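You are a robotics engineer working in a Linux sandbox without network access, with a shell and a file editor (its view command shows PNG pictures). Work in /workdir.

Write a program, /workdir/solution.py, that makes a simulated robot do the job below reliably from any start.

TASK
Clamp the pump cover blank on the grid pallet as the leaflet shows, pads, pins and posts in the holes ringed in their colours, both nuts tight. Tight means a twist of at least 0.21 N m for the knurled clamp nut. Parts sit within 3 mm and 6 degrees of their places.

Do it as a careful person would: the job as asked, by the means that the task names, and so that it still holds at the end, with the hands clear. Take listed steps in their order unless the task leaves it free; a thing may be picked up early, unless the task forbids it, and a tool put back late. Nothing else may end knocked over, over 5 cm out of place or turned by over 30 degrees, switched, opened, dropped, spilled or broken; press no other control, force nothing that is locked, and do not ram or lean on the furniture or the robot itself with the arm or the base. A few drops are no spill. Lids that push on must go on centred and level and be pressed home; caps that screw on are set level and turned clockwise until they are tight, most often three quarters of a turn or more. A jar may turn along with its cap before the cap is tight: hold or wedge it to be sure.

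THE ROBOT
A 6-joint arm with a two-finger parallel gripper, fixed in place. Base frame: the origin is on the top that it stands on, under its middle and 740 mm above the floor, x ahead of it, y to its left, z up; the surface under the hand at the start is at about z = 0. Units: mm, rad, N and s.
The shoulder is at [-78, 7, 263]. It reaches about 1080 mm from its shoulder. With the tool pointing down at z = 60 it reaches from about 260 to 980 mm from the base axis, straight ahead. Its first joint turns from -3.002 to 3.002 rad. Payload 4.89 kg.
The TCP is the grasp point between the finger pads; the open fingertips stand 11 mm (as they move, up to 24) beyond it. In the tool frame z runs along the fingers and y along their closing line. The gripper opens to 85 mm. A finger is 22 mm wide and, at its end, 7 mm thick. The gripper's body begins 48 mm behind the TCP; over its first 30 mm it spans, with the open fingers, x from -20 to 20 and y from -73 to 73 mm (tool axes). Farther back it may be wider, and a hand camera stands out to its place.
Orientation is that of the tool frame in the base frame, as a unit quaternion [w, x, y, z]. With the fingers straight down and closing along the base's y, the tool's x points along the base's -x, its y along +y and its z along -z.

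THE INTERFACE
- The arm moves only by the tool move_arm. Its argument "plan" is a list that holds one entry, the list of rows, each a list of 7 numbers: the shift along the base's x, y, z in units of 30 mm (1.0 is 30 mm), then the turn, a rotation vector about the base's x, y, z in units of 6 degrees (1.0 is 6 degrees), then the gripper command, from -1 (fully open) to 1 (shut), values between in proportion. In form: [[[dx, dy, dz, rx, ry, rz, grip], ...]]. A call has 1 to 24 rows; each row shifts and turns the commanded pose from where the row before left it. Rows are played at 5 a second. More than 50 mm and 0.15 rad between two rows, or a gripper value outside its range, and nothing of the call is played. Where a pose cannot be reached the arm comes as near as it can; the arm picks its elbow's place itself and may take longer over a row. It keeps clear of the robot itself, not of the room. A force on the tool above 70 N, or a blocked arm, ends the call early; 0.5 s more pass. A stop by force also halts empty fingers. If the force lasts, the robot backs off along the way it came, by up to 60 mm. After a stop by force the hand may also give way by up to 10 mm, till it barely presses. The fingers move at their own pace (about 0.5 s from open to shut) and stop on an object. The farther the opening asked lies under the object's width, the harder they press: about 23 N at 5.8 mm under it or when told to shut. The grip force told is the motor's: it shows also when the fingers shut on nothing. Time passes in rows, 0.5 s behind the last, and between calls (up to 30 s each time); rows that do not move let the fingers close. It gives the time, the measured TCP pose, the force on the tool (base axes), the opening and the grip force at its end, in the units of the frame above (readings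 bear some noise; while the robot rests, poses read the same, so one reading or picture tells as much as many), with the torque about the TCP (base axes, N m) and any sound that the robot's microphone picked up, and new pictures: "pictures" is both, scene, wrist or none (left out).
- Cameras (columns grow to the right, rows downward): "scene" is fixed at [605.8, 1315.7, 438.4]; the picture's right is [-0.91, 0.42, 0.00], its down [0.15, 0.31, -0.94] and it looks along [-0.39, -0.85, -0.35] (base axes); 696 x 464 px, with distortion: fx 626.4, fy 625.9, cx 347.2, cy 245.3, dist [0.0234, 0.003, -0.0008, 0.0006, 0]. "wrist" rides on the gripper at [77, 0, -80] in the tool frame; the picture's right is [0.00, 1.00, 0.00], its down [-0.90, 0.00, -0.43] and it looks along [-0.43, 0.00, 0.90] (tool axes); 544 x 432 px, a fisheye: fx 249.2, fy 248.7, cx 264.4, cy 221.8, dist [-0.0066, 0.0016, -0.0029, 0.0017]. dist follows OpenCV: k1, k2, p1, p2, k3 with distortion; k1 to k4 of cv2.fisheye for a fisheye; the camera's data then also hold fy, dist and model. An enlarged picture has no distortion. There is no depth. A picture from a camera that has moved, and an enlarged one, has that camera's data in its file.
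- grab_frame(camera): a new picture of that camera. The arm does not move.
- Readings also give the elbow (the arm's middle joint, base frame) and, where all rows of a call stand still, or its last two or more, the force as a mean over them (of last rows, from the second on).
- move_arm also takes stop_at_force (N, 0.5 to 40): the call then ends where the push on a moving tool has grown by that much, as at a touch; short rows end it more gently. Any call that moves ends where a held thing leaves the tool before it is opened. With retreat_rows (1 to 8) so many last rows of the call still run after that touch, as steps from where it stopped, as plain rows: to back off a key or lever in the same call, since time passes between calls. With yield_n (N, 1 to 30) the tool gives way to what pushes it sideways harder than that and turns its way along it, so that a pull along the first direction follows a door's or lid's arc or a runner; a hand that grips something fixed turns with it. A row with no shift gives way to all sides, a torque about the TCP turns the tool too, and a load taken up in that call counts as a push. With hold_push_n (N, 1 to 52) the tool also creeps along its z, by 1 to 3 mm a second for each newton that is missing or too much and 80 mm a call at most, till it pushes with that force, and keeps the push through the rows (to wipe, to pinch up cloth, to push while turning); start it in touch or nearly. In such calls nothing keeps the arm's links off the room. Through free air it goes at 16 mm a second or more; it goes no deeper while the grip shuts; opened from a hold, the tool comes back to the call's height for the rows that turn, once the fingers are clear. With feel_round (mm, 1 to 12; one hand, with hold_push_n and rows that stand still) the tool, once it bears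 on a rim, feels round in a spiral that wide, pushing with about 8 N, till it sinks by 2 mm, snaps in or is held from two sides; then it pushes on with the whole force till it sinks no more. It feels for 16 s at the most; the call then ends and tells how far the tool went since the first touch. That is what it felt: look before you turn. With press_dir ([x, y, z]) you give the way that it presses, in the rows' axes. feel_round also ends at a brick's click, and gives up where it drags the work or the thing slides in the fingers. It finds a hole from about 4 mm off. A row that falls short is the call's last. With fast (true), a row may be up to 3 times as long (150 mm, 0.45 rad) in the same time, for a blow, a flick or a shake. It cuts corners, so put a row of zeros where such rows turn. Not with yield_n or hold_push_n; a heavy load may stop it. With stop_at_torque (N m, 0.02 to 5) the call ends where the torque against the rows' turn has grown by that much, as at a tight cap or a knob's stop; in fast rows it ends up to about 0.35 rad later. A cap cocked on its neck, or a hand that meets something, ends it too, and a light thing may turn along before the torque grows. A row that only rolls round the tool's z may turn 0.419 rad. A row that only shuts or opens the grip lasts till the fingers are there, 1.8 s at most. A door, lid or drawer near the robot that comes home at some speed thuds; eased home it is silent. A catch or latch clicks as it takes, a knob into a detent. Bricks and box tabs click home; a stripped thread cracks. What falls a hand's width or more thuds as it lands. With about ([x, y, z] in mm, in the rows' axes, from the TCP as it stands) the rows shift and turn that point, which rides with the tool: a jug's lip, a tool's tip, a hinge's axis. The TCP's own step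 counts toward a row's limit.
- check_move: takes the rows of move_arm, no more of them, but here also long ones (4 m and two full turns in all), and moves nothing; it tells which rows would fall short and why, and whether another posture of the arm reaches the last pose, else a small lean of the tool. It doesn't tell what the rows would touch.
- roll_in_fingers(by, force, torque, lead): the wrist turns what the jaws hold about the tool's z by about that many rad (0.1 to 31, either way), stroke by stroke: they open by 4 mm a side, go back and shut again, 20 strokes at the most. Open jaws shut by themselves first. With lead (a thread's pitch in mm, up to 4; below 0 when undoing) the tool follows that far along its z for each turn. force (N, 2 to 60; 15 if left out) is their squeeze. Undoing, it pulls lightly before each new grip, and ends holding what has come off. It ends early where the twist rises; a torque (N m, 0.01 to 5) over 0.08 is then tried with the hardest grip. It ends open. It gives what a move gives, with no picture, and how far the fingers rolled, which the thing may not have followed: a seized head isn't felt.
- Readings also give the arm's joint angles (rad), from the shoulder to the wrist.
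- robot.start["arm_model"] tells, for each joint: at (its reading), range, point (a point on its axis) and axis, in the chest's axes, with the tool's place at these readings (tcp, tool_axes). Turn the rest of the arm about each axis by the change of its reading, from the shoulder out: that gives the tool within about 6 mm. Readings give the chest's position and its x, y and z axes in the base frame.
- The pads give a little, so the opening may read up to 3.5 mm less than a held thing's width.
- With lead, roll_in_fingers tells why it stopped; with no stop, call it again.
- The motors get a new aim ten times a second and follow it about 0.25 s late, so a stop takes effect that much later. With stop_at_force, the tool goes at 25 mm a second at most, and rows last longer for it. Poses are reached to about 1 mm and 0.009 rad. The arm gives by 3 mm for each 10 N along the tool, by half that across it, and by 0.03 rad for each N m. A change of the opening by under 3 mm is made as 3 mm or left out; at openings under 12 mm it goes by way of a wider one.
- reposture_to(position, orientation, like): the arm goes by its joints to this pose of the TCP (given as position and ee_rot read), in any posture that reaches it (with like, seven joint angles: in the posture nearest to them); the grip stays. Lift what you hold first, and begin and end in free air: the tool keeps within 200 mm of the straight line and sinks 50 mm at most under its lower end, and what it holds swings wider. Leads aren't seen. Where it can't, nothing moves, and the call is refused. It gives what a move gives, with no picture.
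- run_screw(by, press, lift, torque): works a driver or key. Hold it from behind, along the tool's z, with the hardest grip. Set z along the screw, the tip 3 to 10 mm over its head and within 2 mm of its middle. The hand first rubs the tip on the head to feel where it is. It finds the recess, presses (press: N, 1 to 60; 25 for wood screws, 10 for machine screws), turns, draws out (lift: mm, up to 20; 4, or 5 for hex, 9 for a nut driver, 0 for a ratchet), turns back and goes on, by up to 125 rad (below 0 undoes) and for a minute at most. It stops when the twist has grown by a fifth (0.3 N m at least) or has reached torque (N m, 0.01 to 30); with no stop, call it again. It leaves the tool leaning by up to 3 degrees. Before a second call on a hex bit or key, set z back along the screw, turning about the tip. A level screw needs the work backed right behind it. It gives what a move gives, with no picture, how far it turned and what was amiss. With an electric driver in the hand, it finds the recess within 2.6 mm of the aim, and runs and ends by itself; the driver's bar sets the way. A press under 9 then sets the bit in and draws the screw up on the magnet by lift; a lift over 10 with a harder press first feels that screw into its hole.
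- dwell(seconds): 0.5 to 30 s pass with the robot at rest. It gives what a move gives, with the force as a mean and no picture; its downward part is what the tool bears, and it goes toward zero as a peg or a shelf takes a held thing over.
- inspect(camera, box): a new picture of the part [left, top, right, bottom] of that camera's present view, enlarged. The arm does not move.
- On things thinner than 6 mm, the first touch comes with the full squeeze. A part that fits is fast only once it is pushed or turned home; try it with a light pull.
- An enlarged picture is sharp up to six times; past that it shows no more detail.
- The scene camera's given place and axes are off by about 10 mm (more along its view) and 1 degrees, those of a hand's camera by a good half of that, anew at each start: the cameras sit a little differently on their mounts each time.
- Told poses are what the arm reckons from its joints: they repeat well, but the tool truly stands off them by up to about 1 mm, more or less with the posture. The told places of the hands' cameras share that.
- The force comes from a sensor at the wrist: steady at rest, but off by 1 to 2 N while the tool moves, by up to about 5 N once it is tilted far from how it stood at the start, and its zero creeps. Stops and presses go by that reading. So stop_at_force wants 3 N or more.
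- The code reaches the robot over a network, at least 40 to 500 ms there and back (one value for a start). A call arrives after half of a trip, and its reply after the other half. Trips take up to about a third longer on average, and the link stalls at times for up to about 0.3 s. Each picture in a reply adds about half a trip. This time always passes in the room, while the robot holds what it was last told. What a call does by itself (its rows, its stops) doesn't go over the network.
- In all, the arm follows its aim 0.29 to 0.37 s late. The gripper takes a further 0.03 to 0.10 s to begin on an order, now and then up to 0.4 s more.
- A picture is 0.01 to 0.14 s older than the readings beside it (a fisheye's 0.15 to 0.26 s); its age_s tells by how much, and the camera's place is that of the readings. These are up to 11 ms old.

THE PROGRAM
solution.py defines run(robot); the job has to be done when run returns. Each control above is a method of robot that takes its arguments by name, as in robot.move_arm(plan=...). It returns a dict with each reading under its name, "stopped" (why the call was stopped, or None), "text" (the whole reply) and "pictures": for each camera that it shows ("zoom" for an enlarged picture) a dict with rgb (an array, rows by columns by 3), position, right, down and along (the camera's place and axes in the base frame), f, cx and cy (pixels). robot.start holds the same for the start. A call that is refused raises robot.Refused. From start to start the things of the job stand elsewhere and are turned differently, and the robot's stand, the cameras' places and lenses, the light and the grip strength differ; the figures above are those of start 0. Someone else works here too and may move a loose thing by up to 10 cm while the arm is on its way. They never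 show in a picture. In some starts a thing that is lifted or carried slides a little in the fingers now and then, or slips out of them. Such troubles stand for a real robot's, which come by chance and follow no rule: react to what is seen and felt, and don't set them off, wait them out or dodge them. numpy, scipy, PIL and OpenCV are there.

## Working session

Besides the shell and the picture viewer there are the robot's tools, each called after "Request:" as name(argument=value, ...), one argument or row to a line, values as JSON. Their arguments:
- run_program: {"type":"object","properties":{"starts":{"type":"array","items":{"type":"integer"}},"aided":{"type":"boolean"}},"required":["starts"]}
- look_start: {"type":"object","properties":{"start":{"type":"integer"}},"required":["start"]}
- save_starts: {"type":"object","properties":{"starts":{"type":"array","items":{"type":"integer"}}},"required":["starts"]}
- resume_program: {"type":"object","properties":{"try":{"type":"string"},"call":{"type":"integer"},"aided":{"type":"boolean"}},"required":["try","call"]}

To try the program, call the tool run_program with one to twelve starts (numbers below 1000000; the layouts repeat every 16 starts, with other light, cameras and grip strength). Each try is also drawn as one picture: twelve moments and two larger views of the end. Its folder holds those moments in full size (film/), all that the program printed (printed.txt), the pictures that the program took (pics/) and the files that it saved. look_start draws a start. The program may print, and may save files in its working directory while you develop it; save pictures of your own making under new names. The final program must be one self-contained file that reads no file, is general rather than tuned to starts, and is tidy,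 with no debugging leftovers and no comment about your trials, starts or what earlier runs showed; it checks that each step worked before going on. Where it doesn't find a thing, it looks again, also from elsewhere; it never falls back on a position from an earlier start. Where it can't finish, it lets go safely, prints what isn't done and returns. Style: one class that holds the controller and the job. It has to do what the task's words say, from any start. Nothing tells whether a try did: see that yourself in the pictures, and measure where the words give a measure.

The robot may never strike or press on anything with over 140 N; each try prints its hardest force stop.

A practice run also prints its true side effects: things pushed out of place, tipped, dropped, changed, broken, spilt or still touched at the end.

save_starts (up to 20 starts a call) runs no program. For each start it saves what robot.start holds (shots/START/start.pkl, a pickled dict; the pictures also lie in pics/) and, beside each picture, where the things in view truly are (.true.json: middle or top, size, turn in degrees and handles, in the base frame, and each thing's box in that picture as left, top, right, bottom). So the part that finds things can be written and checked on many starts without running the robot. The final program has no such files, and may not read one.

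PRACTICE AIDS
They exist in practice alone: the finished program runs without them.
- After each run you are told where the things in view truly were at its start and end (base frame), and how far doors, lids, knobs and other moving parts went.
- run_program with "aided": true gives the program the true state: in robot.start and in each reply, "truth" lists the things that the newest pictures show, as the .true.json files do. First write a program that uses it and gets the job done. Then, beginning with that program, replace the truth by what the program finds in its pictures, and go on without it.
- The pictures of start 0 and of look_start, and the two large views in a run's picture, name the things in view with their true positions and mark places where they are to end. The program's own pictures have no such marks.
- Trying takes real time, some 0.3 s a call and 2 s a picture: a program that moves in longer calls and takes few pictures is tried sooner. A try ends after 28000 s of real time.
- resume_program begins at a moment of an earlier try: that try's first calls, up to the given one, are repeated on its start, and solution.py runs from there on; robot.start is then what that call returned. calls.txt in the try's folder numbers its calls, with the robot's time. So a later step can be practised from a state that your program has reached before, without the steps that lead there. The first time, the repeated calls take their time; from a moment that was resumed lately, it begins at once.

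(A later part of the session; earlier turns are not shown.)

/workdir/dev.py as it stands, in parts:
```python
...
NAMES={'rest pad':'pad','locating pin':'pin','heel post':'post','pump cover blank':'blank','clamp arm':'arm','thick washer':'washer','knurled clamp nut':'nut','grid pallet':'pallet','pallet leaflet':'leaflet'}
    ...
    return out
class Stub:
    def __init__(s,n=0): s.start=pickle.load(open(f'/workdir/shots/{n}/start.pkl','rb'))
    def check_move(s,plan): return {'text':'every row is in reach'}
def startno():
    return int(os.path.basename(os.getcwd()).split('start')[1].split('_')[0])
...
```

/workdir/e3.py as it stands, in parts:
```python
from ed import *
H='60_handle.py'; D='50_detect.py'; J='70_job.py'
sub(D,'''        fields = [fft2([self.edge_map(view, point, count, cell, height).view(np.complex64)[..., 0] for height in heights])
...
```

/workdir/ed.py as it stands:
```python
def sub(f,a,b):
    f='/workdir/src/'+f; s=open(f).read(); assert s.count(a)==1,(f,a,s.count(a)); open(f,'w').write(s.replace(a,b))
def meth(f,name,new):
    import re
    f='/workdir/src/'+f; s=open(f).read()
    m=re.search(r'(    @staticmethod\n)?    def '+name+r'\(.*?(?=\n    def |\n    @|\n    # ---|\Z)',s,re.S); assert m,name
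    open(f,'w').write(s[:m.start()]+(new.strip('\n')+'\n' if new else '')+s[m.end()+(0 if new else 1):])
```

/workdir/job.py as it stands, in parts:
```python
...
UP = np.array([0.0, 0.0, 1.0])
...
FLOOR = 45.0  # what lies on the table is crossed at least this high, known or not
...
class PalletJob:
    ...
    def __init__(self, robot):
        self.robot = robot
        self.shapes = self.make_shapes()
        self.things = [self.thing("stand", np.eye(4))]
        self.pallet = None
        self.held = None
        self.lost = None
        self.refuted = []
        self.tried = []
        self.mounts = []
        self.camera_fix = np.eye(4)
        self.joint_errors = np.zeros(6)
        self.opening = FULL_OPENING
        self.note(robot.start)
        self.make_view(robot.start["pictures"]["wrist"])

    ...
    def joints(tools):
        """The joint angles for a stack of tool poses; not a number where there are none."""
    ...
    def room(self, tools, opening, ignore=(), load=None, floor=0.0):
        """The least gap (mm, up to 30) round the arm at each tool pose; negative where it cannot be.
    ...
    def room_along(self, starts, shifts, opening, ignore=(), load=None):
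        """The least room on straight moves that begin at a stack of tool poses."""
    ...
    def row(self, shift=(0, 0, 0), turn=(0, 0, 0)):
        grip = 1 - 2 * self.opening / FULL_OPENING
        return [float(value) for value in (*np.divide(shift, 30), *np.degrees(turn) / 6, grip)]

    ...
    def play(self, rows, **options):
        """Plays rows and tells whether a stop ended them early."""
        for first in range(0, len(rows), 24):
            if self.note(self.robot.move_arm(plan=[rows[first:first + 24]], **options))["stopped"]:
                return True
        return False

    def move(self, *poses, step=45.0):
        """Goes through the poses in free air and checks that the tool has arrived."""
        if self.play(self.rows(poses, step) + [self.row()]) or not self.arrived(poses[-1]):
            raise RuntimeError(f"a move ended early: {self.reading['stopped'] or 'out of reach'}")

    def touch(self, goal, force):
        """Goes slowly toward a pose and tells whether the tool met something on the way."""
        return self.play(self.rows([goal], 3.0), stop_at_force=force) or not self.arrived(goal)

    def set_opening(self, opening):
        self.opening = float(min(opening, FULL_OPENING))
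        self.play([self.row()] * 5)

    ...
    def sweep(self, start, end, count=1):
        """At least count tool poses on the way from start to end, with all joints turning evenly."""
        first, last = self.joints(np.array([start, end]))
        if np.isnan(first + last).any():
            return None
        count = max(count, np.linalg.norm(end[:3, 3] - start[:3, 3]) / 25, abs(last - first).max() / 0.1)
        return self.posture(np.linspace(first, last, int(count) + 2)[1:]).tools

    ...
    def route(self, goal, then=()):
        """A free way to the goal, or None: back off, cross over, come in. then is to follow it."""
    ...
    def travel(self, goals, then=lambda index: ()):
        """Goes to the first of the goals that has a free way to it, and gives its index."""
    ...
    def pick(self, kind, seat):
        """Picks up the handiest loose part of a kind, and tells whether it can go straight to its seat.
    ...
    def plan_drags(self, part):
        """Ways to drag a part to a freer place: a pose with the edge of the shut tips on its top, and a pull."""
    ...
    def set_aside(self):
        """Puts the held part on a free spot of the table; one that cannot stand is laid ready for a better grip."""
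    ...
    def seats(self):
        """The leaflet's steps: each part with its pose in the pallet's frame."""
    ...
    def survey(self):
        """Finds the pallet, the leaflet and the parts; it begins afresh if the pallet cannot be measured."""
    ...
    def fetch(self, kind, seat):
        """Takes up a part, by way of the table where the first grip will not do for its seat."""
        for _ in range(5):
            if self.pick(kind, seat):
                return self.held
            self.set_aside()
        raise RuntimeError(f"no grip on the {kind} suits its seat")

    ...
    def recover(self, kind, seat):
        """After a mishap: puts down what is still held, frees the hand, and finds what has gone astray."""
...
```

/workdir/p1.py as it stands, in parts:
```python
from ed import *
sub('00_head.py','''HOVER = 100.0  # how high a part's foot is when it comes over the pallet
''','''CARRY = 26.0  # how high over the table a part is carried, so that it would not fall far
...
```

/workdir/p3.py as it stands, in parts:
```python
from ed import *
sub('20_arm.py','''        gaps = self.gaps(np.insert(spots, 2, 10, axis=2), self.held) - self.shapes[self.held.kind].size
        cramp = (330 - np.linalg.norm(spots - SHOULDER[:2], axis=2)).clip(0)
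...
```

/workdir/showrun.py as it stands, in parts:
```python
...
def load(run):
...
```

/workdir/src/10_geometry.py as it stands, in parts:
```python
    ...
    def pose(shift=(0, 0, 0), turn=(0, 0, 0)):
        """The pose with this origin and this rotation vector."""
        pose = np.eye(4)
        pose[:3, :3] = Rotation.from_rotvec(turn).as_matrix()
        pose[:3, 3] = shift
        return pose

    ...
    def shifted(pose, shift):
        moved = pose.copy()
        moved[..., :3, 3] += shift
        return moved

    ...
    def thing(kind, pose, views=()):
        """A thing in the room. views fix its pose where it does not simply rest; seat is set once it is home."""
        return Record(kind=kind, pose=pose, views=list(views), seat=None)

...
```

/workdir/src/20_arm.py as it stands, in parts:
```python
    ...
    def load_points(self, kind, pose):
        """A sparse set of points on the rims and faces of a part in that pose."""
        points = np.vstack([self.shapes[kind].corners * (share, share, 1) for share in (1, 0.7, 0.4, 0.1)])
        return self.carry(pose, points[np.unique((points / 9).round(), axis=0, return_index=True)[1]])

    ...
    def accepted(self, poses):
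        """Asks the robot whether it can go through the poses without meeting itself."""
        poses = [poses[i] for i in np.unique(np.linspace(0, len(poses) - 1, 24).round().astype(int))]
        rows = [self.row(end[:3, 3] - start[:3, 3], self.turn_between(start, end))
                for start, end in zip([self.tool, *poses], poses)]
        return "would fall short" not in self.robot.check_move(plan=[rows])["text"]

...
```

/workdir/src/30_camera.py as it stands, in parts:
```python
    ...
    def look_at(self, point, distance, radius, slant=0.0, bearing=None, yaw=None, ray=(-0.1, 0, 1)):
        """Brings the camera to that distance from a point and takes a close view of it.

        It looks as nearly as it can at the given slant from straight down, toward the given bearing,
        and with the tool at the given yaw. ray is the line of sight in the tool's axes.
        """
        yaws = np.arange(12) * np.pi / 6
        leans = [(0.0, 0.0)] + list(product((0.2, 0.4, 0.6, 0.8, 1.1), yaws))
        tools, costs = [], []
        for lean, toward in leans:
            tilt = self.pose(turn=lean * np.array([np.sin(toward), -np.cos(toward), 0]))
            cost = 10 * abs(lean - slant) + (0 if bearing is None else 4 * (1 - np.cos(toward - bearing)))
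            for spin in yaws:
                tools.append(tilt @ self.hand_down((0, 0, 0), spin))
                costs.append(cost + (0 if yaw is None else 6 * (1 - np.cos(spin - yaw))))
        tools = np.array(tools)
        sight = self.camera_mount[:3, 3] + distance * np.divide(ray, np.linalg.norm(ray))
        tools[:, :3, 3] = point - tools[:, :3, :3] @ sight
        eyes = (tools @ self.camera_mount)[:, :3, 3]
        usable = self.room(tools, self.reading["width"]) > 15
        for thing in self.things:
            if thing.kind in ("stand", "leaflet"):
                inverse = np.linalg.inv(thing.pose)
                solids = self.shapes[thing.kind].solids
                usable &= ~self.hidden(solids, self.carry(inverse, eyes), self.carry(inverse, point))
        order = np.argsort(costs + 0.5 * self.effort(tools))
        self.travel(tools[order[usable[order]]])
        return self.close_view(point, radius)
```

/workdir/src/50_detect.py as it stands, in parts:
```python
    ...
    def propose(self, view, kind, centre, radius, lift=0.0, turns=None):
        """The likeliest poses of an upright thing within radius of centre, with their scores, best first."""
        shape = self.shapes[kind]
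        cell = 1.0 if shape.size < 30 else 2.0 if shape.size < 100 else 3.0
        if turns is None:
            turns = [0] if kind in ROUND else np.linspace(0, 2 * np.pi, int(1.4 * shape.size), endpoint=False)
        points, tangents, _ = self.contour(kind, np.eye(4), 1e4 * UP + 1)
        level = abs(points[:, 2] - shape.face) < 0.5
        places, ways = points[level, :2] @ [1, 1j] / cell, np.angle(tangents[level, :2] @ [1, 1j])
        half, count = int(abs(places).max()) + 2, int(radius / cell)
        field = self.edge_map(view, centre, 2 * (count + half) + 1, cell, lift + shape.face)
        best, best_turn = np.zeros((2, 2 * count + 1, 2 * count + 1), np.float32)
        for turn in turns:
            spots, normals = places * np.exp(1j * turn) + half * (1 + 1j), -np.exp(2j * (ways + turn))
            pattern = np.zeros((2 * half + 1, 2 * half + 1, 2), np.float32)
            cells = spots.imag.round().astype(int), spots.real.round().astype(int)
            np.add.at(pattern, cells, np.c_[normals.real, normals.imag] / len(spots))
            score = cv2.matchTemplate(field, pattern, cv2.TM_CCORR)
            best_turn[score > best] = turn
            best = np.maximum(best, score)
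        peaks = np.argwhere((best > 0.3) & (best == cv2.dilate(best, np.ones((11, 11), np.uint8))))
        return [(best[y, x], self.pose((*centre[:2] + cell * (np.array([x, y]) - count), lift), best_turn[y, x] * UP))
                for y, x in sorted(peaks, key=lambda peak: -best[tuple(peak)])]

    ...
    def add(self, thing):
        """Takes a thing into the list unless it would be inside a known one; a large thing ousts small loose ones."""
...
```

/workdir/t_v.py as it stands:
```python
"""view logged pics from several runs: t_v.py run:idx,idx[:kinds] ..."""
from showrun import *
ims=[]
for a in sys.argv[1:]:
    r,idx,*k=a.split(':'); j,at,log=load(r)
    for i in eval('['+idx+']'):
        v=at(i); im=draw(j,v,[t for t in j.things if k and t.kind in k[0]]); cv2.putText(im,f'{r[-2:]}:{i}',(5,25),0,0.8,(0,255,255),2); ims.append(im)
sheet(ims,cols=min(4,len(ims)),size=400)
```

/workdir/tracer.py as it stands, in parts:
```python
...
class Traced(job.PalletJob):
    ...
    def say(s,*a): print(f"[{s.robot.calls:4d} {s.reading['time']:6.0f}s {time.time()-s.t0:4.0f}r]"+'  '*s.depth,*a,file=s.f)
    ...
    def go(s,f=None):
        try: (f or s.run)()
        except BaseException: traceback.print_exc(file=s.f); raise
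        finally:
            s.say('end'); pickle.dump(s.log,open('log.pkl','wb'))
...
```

Request:
resume_program(
  try="032_start43",
  call=562,
  aided=true,
)

```text
start 43: the program crashed; ended at 1452 s after 61 calls; force stops 0; side effects: none; picture: runs/035_start43/film.png
truly, at the start (base frame, mm): rest pad middle [886.0, -241.0, 16.0], turned -86.0 degrees; rest pad middle [578.0, 13.0, 16.0], turned 143.0 degrees; rest pad middle [729.0, -397.0, 16.0], turned -179.0 degrees; locating pin middle [781.0, -333.0, 24.0], turned 139.0 degrees; locating pin middle [636.0, -265.0, 24.0], turned -86.0 degrees; heel post middle [691.0, -37.0, 26.0], turned -142.0 degrees; heel post middle [286.0, -226.0, 26.0], turned 175.0 degrees; pump cover blank middle [232.0, -124.0, 17.0], turned -139.0 degrees; clamp arm middle [212.0, -280.0, 8.0], turned 88.0 degrees; thick washer middle [589.0, -292.0, 5.0], turned -131.0 degrees; clamp arm middle [81.0, -263.0, 8.0], turned -87.0 degrees; thick washer middle [449.0, -281.0, 5.0], turned 26.0 degrees; knurled clamp nut middle [198.0, -422.0, 7.0], turned 15.0 degrees; knurled clamp nut middle [133.0, -269.0, 7.0], turned -79.0 degrees; grid pallet middle [500.0, -172.0, 42.0], turned 180.0 degrees; pin holder middle [760.0, -200.0, 9.0], turned 180.0 degrees
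truly, at the end (base frame, mm): rest pad middle [536.0, -141.0, 22.0], turned -179.0 degrees; locating pin middle [467.0, -141.0, 30.0], turned -111.0 degrees; locating pin middle [501.0, -211.0, 30.0], turned -172.0 degrees; heel post middle [606.0, -176.0, 32.0], turned -177.0 degrees; heel post middle [396.0, -175.0, 32.0], turned 156.0 degrees; pump cover blank middle [502.0, -176.0, 55.0], turned 179.0 degrees; clamp arm middle [577.0, -176.0, 58.0], turned 0.0 degrees; thick washer middle [589.0, -292.0, 5.0], turned -131.0 degrees; clamp arm middle [95.0, -173.0, 8.0], turned -88.0 degrees; thick washer middle [449.0, -281.0, 5.0], turned 26.0 degrees; knurled clamp nut middle [198.0, -422.0, 7.0], turned 15.0 degrees; knurled clamp nut middle [133.0, -269.0, 7.0], turned -79.0 degrees; grid pallet middle [501.0, -173.0, 42.0], turned 180.0 degrees; pallet leaflet middle [473.0, -479.0, 133.0], turned 178.0 degrees
Setback with the arm: the arm is no longer where it was.
Setback with the arm: no free way leads there.
Traceback (most recent call last):
  File "solution.py", line 6, in run
    t.go(lambda: [t.take_step(*s) for s in steps if s[0]=='arm' and not any(x.seat is s[1] for x in t.things)])
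    ~~~~^^^^^^^^^^^^^^^^^^^^^^^^^^^^^^^^^^^^^^^^^^^^^^^^^^^^^^^^^^^^^^^^^^^^^^^^^^^^^^^^^^^^^^^^^^^^^^^^^^^^^^^
  File "/workdir/tracer.py", line 67, in go
    try: (f or s.run)()
         ~~~~~~~~~~~~^^
  File "solution.py", line 6, in <lambda>
    t.go(lambda: [t.take_step(*s) for s in steps if s[0]=='arm' and not any(x.seat is s[1] for x in t.things)])
                  ~~~~~~~~~~~^^^^
  File "/workdir/job.py", line 1679, in take_step
    self.recover(kind, seat)
    ~~~~~~~~~~~~^^^^^^^^^^^^
  File "/workdir/tracer.py", line 77, in g
    r=f(s,*a,**k)
  File "/workdir/job.py", line 1668, in recover
    self.find_again(centre)
    ~~~~~~~~~~~~~~~^^^^^^^^
  File "/workdir/tracer.py", line 77, in g
    r=f(s,*a,**k)
  File "/workdir/job.py", line 1138, in find_again
    self.examine(kind, spot)
    ~~~~~~~~~~~~^^^^^^^^^^^^
  File "/workdir/tracer.py", line 77, in g
    r=f(s,*a,**k)
  File "/workdir/job.py", line 974, in examine
    self.locate(kind, views, [*likely, *self.guess_poses(kind, views, point)[:40]])
                                        ~~~~~~~~~~~~~~~~^^^^^^^^^^^^^^^^^^^^
  File "/workdir/job.py", line 945, in guess_poses
    np.add.at(pattern, cells, -np.exp(2j * np.angle(beside - spots)) / len(spots))
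    ~~~~~~~~~^^^^^^^^^^^^^^^^^^^^^^^^^^^^^^^^^^^^^^^^^^^^^^^^^^^^^^^^^^^^^^^^^^^^^
IndexError: index 129 is out of bounds for axis 0 with size 128
```

```bash
cd /workdir; cut -c1-170 runs/035_start43/trace.txt | head -40; python3 t_v.py 035_start43:3,4,5,6,7,8,9,10:arm
```

```text
[   1   1267s    1r] mount arm 
[   6   1276s   11r]   !! look_again RuntimeError('the arm is no longer where it was')
[   6   1276s   11r] recover arm 
[   6   1276s   11r]   find_again 
[   6   1276s   11r]     search    
[  13   1297s   33r]       add arm [  94.75 -173.73    7.96] tilt 0 m0.00 pic4 err [-0.25 -0.73 -0.04] tilt 0
[  13   1297s   36r]     search_under_plate  
[  13   1297s   36r]     search    
[  13   1297s   36r]     search_under_plate  
[  13   1297s   36r]     search    
[  13   1297s   36r]     search_under_plate  
[  13   1297s   36r] mount arm 
[  13   1297s   37r]   drag_clear arm
[  14   1309s   63r]     !! drag_clear RuntimeError('no free way leads there')
[  14   1309s   63r] recover arm 
[  14   1309s   63r]   find_again 
[  14   1309s   63r]     search    
[  23   1350s  113r]     search_under_plate  
[  40   1393s  147r]     examine arm 
[  50   1408s  186r]     examine arm 
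[  60   1452s  216r]       !! examine IndexError('index 129 is out of bounds for axis 0 with size 128')
Traceback (most recent call last):
  File "/workdir/tracer.py", line 67, in go
    try: (f or s.run)()
         ~~~~~~~~~~~~^^
  File "solution.py", line 6, in <lambda>
    t.go(lambda: [t.take_step(*s) for s in steps if s[0]=='arm' and not any(x.seat is s[1] for x in t.things)])
                  ~~~~~~~~~~~^^^^
  File "/workdir/job.py", line 1679, in take_step
    self.recover(kind, seat)
    ~~~~~~~~~~~~^^^^^^^^^^^^
  File "/workdir/tracer.py", line 77, in g
    r=f(s,*a,**k)
  File "/workdir/job.py", line 1668, in recover
    self.find_again(centre)
    ~~~~~~~~~~~~~~~^^^^^^^^
  File "/workdir/tracer.py", line 77, in g
    r=f(s,*a,**k)
  File "/workdir/job.py", line 1138, in find_again
    self.examine(kind, spot)
```

View /workdir/t.png

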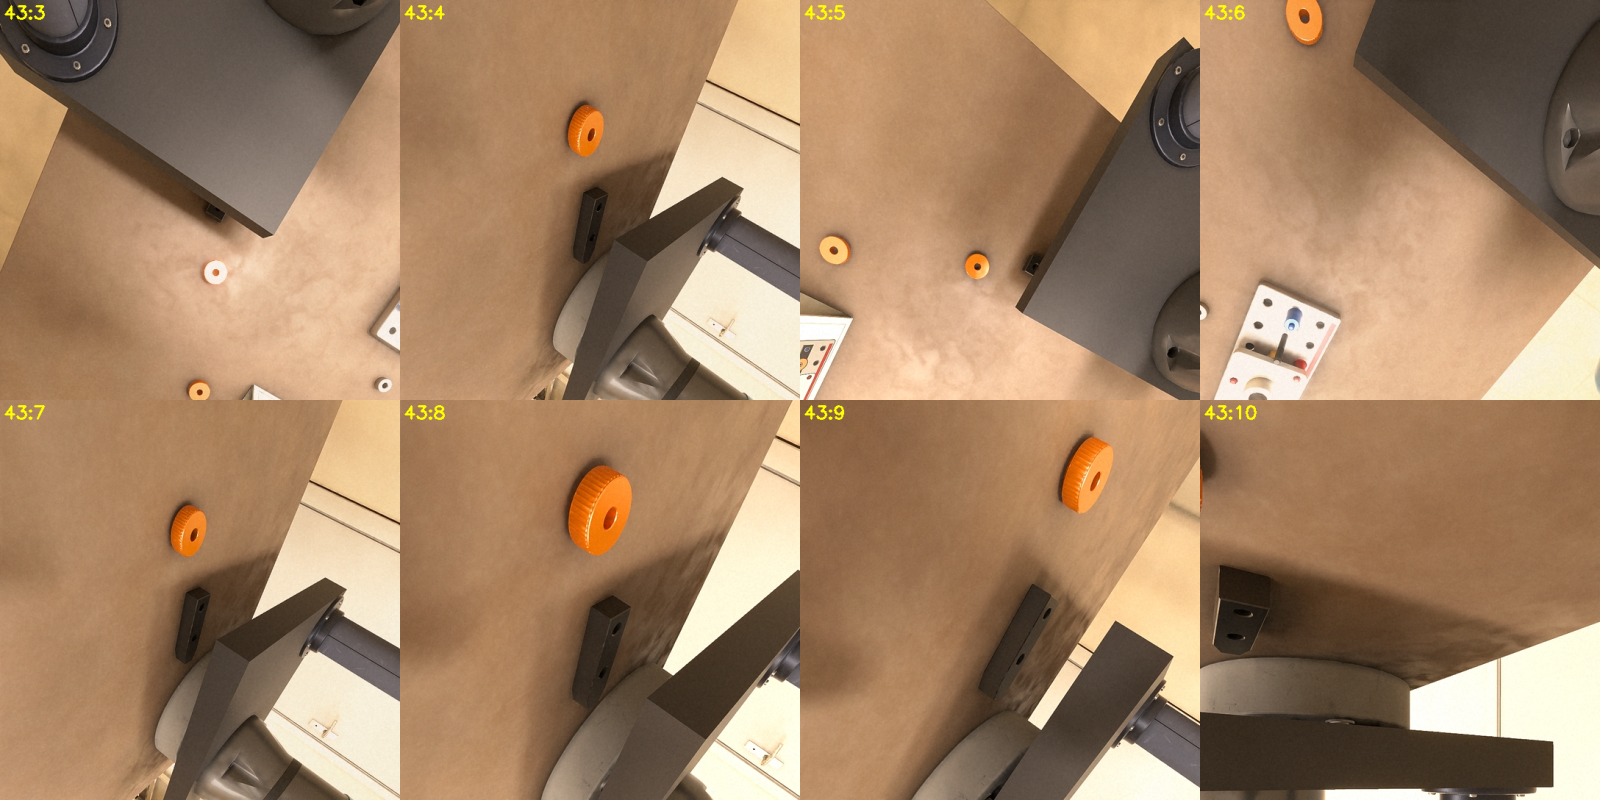

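```bash
cd /workdir; cat > t_u2.py <<'E'
import os; os.environ['OMP_NUM_THREADS']='1'
from showrun import *
np.set_printoptions(precision=2,suppress=True,linewidth=200)
j,at,log=load('035_start43'); v=at(4)
arm=j.thing('arm',P((95,-173,0),np.radians(92)*UP)); j.things.append(arm); j.reading['width']=0
t0=time.time(); w=j.plan_drags(arm); print(len(w),time.time()-t0)
for tool,pull in w[:4]:
    g=tool@P(-70*UP); print(tool[:3,3],tool[:3,2],pull,j.room(np.array([tool,g]),0),j.joints(g[None]))
print('now',j.tool[:3,3],j.room(j.tool[None],0),j.joints(j.tool[None]))
for tool,pull in w[:2]: print(j.route(tool@P(-70*UP)) is not None)
E
python3 t_u2.py
```

```text
24 6.7239990234375
[ 104.79 -219.52   35.49] [ 0.    0.92 -0.38] [ -0. -45.   0.] [-0.71  2.34] [[-1.75  0.68  1.97  1.48  1.74 -0.07]]
[  97.7  -223.3    35.49] [-0.24  0.89 -0.38] [ -0. -45.   0.] [-0.71 10.03] [[-1.61  0.69  1.96  1.48  1.85 -0.12]]
[ 104.79 -219.52   35.49] [ 0.    0.92 -0.38] [-11.65 -43.47   0.  ] [-0.71  2.34] [[-1.75  0.68  1.97  1.48  1.74 -0.07]]
[  97.7  -223.3    35.49] [-0.24  0.89 -0.38] [-11.65 -43.47   0.  ] [-0.71 10.03] [[-1.61  0.69  1.96  1.48  1.85 -0.12]]
now [ 315.48 -243.36  168.12] [30.] [[-0.91  0.53  1.79  1.24  1.92 -2.27]]
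False
False
```

```bash
cd /workdir; cat >> t_u2.py <<'E'
from itertools import product
goal=w[1][0]@P(-70*UP)
for lifts in [(0,60),(0,130),(60,130),(130,130),(130,220),(220,220),(320,320)]:
    for slant in 0,1,2:
        out, over = (j.shifted(end, lift * (UP - slant * (UP + end[:3, 2]))) for end, lift in zip((j.tool, goal), lifts))
        legs = [j.sweep(j.tool, out), j.sweep(out, over), j.sweep(over, goal)]
        if any(l is None for l in legs): print(lifts,slant,'nan'); continue
        print(lifts,slant,[j.room(l,0,floor=f).min().round(1) for l,f in zip(legs,(0,45,0))], j.joints(np.array([out,over])).round(2).tolist())
E
python3 t_u2.py | tail -21
```

```text
(0, 60) 0 [np.float64(30.0), np.float64(-57.3), np.float64(9.2)] [[-0.91, 0.53, 1.79, 1.24, 1.92, -2.27], [-1.61, 0.56, 1.95, 1.35, 1.85, -0.12]]
(0, 60) 1 [np.float64(30.0), np.float64(-83.4), np.float64(-26.0)] [[-0.91, 0.53, 1.79, 1.24, 1.92, -2.27], [-1.58, 0.72, 1.78, 1.33, 1.82, -0.11]]
(0, 60) 2 [np.float64(30.0), np.float64(-96.4), np.float64(-76.7)] [[-0.91, 0.53, 1.79, 1.24, 1.92, -2.27], [-1.56, 0.87, 1.59, 1.29, 1.8, -0.1]]
(0, 130) 0 [np.float64(30.0), np.float64(-33.7), np.float64(5.4)] [[-0.91, 0.53, 1.79, 1.24, 1.92, -2.27], [-1.61, 0.43, 1.91, 1.18, 1.85, -0.12]]
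(0, 130) 1 [np.float64(30.0), np.float64(-105.3), np.float64(-88.0)] [[-0.91, 0.53, 1.79, 1.24, 1.92, -2.27], [-1.56, 0.78, 1.56, 1.16, 1.8, -0.1]]
(0, 130) 2 [np.float64(30.0), np.float64(-201.3), np.float64(-192.1)] [[-0.91, 0.53, 1.79, 1.24, 1.92, -2.27], [-1.52, 1.13, 1.06, 1.02, 1.76, -0.08]]
(60, 130) 0 [np.float64(30.0), np.float64(-28.8), np.float64(5.4)] [[-0.91, 0.44, 1.74, 1.1, 1.92, -2.27], [-1.61, 0.43, 1.91, 1.18, 1.85, -0.12]]
(60, 130) 1 [np.float64(30.0), np.float64(-105.3), np.float64(-88.0)] [[-0.87, 0.59, 1.59, 1.1, 1.89, -2.25], [-1.56, 0.78, 1.56, 1.16, 1.8, -0.1]]
(60, 130) 2 [np.float64(18.8), np.float64(-202.2), np.float64(-192.1)] [[-0.85, 0.74, 1.42, 1.08, 1.86, -2.24], [-1.52, 1.13, 1.06, 1.02, 1.76, -0.08]]
(130, 130) 0 [np.float64(30.0), np.float64(-24.7), np.float64(5.4)] [[-0.91, 0.35, 1.66, 0.94, 1.92, -2.27], [-1.61, 0.43, 1.91, 1.18, 1.85, -0.12]]
(130, 130) 1 [np.float64(30.0), np.float64(-105.3), np.float64(-88.0)] [[-0.84, 0.68, 1.34, 0.93, 1.86, -2.24], [-1.56, 0.78, 1.56, 1.16, 1.8, -0.1]]
(130, 130) 2 [np.float64(-37.5), np.float64(-205.7), np.float64(-192.1)] [[-0.79, 1.04, 0.85, 0.81, 1.82, -2.21], [-1.52, 1.13, 1.06, 1.02, 1.76, -0.08]]
(130, 220) 0 [np.float64(30.0), np.float64(9.2), np.float64(-3.1)] [[-0.91, 0.35, 1.66, 0.94, 1.92, -2.27], [-1.61, 0.29, 1.83, 0.95, 1.85, -0.12]]
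(130, 220) 1 [np.float64(30.0), np.float64(-185.1), np.float64(-168.4)] [[-0.84, 0.68, 1.34, 0.93, 1.86, -2.24], [-1.53, 0.89, 1.22, 0.94, 1.77, -0.08]]
(130, 220) 2 nan
(220, 220) 0 [np.float64(30.0), np.float64(10.0), np.float64(-3.1)] [[-0.91, 0.28, 1.51, 0.72, 1.92, -2.27], [-1.61, 0.29, 1.83, 0.95, 1.85, -0.12]]
(220, 220) 1 [np.float64(13.7), np.float64(-185.1), np.float64(-168.4)] [[-0.81, 0.85, 0.93, 0.69, 1.83, -2.22], [-1.53, 0.89, 1.22, 0.94, 1.77, -0.08]]
(220, 220) 2 nan
(320, 320) 0 [np.float64(30.0), np.float64(10.0), np.float64(-18.2)] [[-0.91, 0.26, 1.28, 0.47, 1.92, -2.27], [-1.61, 0.19, 1.67, 0.7, 1.85, -0.12]]
(320, 320) 1 nan
(320, 320) 2 nan
```

```bash
cd /workdir; python3 - <<'E'
from ed import *
meth('20_arm.py','route','''    def detours(self, goal):
        """Pairs of poses that may lead to the goal, the plainest first: higher up, further back, more upright."""
        def away(end, lift, slant, righting):
            turn = self.pose(end[:3, 3], righting * np.cross(UP, end[:3, 2]))
            return self.shifted(turn @ self.shifted(end, -end[:3, 3]), lift * (UP - slant * (UP + end[:3, 2])))

        lifts = sorted(product((0, 60, 130, 220, 320), repeat=2), key=sum)
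        for righting, (first, last), slant in product((0, 0.5), lifts, (0, 1, 2)):
            yield away(self.tool, first, slant, righting), away(goal, last, slant, righting)

    def route(self, goal, then=()):
        """A free way to the goal, or None: back off, cross over, come in. then is to follow it."""
        load = self.held and self.load_points(self.held.kind, self.held.grip)
        opening = self.reading["width"]
        ends = self.room(np.array([self.tool, goal]), opening, load=load)
        least = min(ends[0] - 1, 5), 10, np.clip(ends[1] - 1, 0, 5)
        asked = 0
        for out, over in self.detours(goal):
            legs = [self.sweep(self.tool, out), self.sweep(out, over), self.sweep(over, goal)]
            if all(leg is not None and self.room(leg, opening, load=load, floor=floor).min() > gap
                   for leg, floor, gap in zip(legs, (0, FLOOR, 0), least)):
                way = list(np.vstack(legs))
                if self.accepted(way + list(then)):
                    return way
                asked += 1
                if asked == 2:
                    break
        return None
''')
sub('50_detect.py',"cells = spots.imag.round().astype(int), spots.real.round().astype(int)\n                np.add.at(pattern, cells, -np.exp","cells = spots.imag.round().astype(int) % count, spots.real.round().astype(int) % count\n                np.add.at(pattern, cells, -np.exp")
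E
./build.sh; python3 t_u2.py | head -8; cat ed.py
```

```text
1718 job.py
24 6.631834506988525
[ 104.79 -219.52   35.49] [ 0.    0.92 -0.38] [ -0. -45.   0.] [-0.71  2.34] [[-1.75  0.68  1.97  1.48  1.74 -0.07]]
[  97.7  -223.3    35.49] [-0.24  0.89 -0.38] [ -0. -45.   0.] [-0.71 10.03] [[-1.61  0.69  1.96  1.48  1.85 -0.12]]
[ 104.79 -219.52   35.49] [ 0.    0.92 -0.38] [-11.65 -43.47   0.  ] [-0.71  2.34] [[-1.75  0.68  1.97  1.48  1.74 -0.07]]
[  97.7  -223.3    35.49] [-0.24  0.89 -0.38] [-11.65 -43.47   0.  ] [-0.71 10.03] [[-1.61  0.69  1.96  1.48  1.85 -0.12]]
now [ 315.48 -243.36  168.12] [30.] [[-0.91  0.53  1.79  1.24  1.92 -2.27]]
True
True
def sub(f,a,b):
    f='/workdir/src/'+f; s=open(f).read(); assert s.count(a)==1,(f,a,s.count(a)); open(f,'w').write(s.replace(a,b))
def meth(f,name,new):
    import re
    f='/workdir/src/'+f; s=open(f).read()
    m=re.search(r'(    @staticmethod\n)?    def '+name+r'\(.*?(?=\n    def |\n    @|\n    # ---|\Z)',s,re.S); assert m,name
    open(f,'w').write(s[:m.start()]+(new.strip('\n')+'\n' if new else '')+s[m.end()+(0 if new else 1):])
```

```bash
cd /workdir; python3 - <<'E'
from ed import *
sub('30_camera.py','usable = self.room(tools, self.reading["width"]) > 15','usable = self.room(tools, self.reading["width"], floor=FLOOR) > 15')
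E
./build.sh; grep -n 'except' job.py
```

```text
1718 job.py
1112:            except RuntimeError as trouble:
1125:                except RuntimeError as trouble:
1144:                except RuntimeError as trouble:
1405:        except RuntimeError:
1504:        except RuntimeError as trouble:
1629:            except (RuntimeError, self.robot.Refused) as trouble:
1688:            except (RuntimeError, self.robot.Refused) as trouble:
1698:        except (RuntimeError, self.robot.Refused) as trouble:
1711:        except (RuntimeError, self.robot.Refused) as trouble:
```

Request:
resume_program(
  try="032_start43",
  call=562,
  aided=true,
)

```text
start 43: the program ran to its end; ended at 1440 s after 68 calls; force stops 0; side effects: none; picture: runs/036_start43/film.png
truly, at the start (base frame, mm): rest pad middle [886.0, -241.0, 16.0], turned -86.0 degrees; rest pad middle [578.0, 13.0, 16.0], turned 143.0 degrees; rest pad middle [729.0, -397.0, 16.0], turned -179.0 degrees; locating pin middle [781.0, -333.0, 24.0], turned 139.0 degrees; locating pin middle [636.0, -265.0, 24.0], turned -86.0 degrees; heel post middle [691.0, -37.0, 26.0], turned -142.0 degrees; heel post middle [286.0, -226.0, 26.0], turned 175.0 degrees; pump cover blank middle [232.0, -124.0, 17.0], turned -139.0 degrees; clamp arm middle [212.0, -280.0, 8.0], turned 88.0 degrees; thick washer middle [589.0, -292.0, 5.0], turned -131.0 degrees; clamp arm middle [81.0, -263.0, 8.0], turned -87.0 degrees; thick washer middle [449.0, -281.0, 5.0], turned 26.0 degrees; knurled clamp nut middle [198.0, -422.0, 7.0], turned 15.0 degrees; knurled clamp nut middle [133.0, -269.0, 7.0], turned -79.0 degrees; grid pallet middle [500.0, -172.0, 42.0], turned 180.0 degrees; pin holder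 middle [760.0, -200.0, 9.0], turned 180.0 degrees
truly, at the end (base frame, mm): rest pad middle [536.0, -141.0, 22.0], turned -179.0 degrees; locating pin middle [467.0, -141.0, 30.0], turned -111.0 degrees; locating pin middle [501.0, -211.0, 30.0], turned -172.0 degrees; heel post middle [606.0, -176.0, 32.0], turned -177.0 degrees; heel post middle [396.0, -175.0, 32.0], turned 156.0 degrees; pump cover blank middle [502.0, -176.0, 55.0], turned 179.0 degrees; clamp arm middle [577.0, -176.0, 58.0], turned 0.0 degrees; thick washer middle [589.0, -292.0, 5.0], turned -131.0 degrees; clamp arm middle [425.0, -175.0, 58.0], turned 180.0 degrees; thick washer middle [449.0, -281.0, 5.0], turned 26.0 degrees; knurled clamp nut middle [198.0, -422.0, 7.0], turned 15.0 degrees; knurled clamp nut middle [133.0, -269.0, 7.0], turned -79.0 degrees; grid pallet middle [501.0, -173.0, 42.0], turned 180.0 degrees; pallet leaflet middle [473.0, -479.0, 133.0], turned 178.0 degrees; pin holder middle [760.0, -200.0, 9.0], turned -180.0 degrees
Setback with the arm: the arm is no longer where it was.
Setback with the arm: the arm had to be dragged clear.
```

```bash
cd /workdir; cut -c1-190 runs/036_start43/trace.txt | grep -v 'search  *$\|under_plate' | head -40
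```

```text
[   1   1268s    1r] mount arm 
[   6   1276s   11r]   !! look_again RuntimeError('the arm is no longer where it was')
[   6   1276s   11r] recover arm 
[   6   1276s   11r]   find_again 
[  13   1297s   37r]       add arm [  94.59 -173.69    7.96] tilt 0 m0.00 pic4 err [-0.41 -0.69 -0.04] tilt 0
[  13   1297s   40r] mount arm 
[  13   1297s   41r]   drag_clear arm
[  19   1323s   59r]     touch True left [ 0.1  -0.92  7.78] F [0.4, -1.7, 0.5] w 0.0 e
[  22   1334s   73r]   !! pick RuntimeError('the arm had to be dragged clear')
[  22   1334s   73r] recover arm 
[  22   1334s   73r]   find_again 
[  25   1339s   82r]       add washer [  96.   -247.93    4.85] tilt 0 m0.00 pic5 err [-353.     33.07   -0.15] tilt 0
[  31   1360s  115r]       add arm [  95.19 -219.38    7.98] tilt 0 m0.00 pic7 err [ 0.19 -0.38 -0.02] tilt 0
[  31   1360s  118r] mount arm 
[  36   1377s  130r]   again arm pic8 tilt 0 err [ 0.7  -0.17 -0.01] tilt 0
[  38   1384s  133r]   touch False left [0. 0. 0.] F [0.4, -1.5, -0.3] w 34.0 
[  39   1386s  134r]   shut w 22.0 lean 37.0 at [  95.46 -237.45   29.15] griplean 37.0
[  40   1388s  135r]   set_aside
[  44   1399s  151r]     grip [0. 0. 0.] [0. 0. 0.] err [ 0.77 -0.33  0.11] tilt 0
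[  46   1403s  153r]     touch True left [-0.41 -0.6   9.91] F [-0.3, -0.3, 0.3] w 22.0 
[  54   1416s  161r]   again arm pic10 tilt 0 err [ 0.59 -0.54  0.02] tilt 0
[  56   1422s  163r]   touch False left [0. 0. 0.] F [-0.2, -0.1, 0.5] w 34.4 
[  57   1424s  164r]   shut w 22.0 lean 0.0 at [ 312.92 -309.42   26.79] griplean 0.0
[  61   1428s  170r]   grip [0. 0. 0.] [0. 0. 0.] err [ 0.42 -0.27 -0.69] tilt 0
[  61   1428s  170r]   fit pallet pic11 m=0.92 moved [ 0.67 -0.39 -0.  ] [-0.    0.   -0.04] err [0.8  0.13 0.41] tilt 0
[  63   1435s  174r]   touch True left [-0.65  0.38  5.47] F [-0.2, 0.2, -1.3] w 22.0 
[  67   1440s  177r]   fit arm pic12 m=0.91 moved [ 0.07  0.12 -0.28] [ 0.01 -0.02 -0.01] err [ 0.85 -0.35 -0.12] tilt 0
[  67   1440s  177r] end
```

```bash
cd /workdir; python3 - <<'E'
from ed import *
for f in ('70_job.py',):
    s=open('src/'+f).read().replace('except (RuntimeError, self.robot.Refused) as trouble','except self.mishaps as trouble'); open('src/'+f,'w').write(s)
sub('00_head.py',"""        self.robot = robot
""","""        self.robot = robot
        self.mishaps = RuntimeError, ValueError, IndexError, robot.Refused
""")
E
sed -i "s/^class Stub:/class Stub:\n    Refused=KeyError/" dev.py; ./build.sh; cat > under_solution.py <<'E'
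import sys
sys.path.insert(0,'/workdir')
import tracer, numpy as np, job
from job import UP
CASES={1:('arm',(74,-269),(62,-209)),2:('arm',(166,-122),(130,-47)),3:('arm',(108,-244),(87,-180)),10:('arm',(168,-70),(129,-125)),
 12:('blank',(195,-220),(150,-170)),13:('arm',(83,-263),(49,-200)),14:('blank',(219,-192),(150,-160)),11:('nut',(133,-269),(135,-200))}
def run(robot):
    t=tracer.Traced(robot)
    def f():
        t.survey(); kind,a,b=CASES[tracer.startno()%16]
        if kind!='blank':
            x=[x for x in t.things if x.kind=='blank'][0]
            if np.linalg.norm(x.pose[:2,3]-b)<260: t.things=[y for y in t.things]; t.pick('blank',t.seats()[5][1]); t.set_aside()
        part=min((x for x in t.things if x.kind==kind),key=lambda x:np.linalg.norm(x.pose[:2,3]-a))
        old=part.pose; s=np.r_[b-old[:2,3],0]; part.pose=t.shifted(old,s); ways=t.plan_drags(part); part.pose=old
        tools=[t.shifted(w,-s) for w,_ in ways]; tools=[w for w in tools if t.room_along(w[None],s[None],0,[part])[0]>0]
        t.say('sabotage',len(ways),len(tools)); t.set_opening(0)
        tool=tools[t.travel([w@t.pose(-70*UP) for w in tools])]
        t.move(t.shifted(tool,5*UP),step=15); t.touch(t.shifted(tool,-8*UP),5)
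        rows=t.rows([t.shifted(t.tool,s)],1.6)
        t.play([t.row()]*4+rows,hold_push_n=6,press_dir=[0,0,-1])
        r=t.shifted(t.tool,6*UP); t.move(r,r@t.pose(-70*UP),step=15)
        t.robot.grab_frame(camera='wrist'); t.say('PUSHED',[(x['centre'],x['yaw']) for x in t.robot.truth if tracer.NAMES.get(x['name'])==kind])
        seat=[s for k,s in t.seats() if k==kind][0]
        for x in t.things:
            if x.kind==kind and x is not part: x.seat=np.eye(4); x.seat=np.linalg.inv(t.pallet.pose)@x.pose
        for attempt in range(6):
            try:
                if attempt: t.recover(kind,seat)
                t.fetch(kind,seat); t.say('GOT IT'); t.set_aside(); return
            except t.mishaps as e: print('setback',repr(e))
    t.go(f)
E
cp under_solution.py solution.py
```

```text
1719 job.py
```

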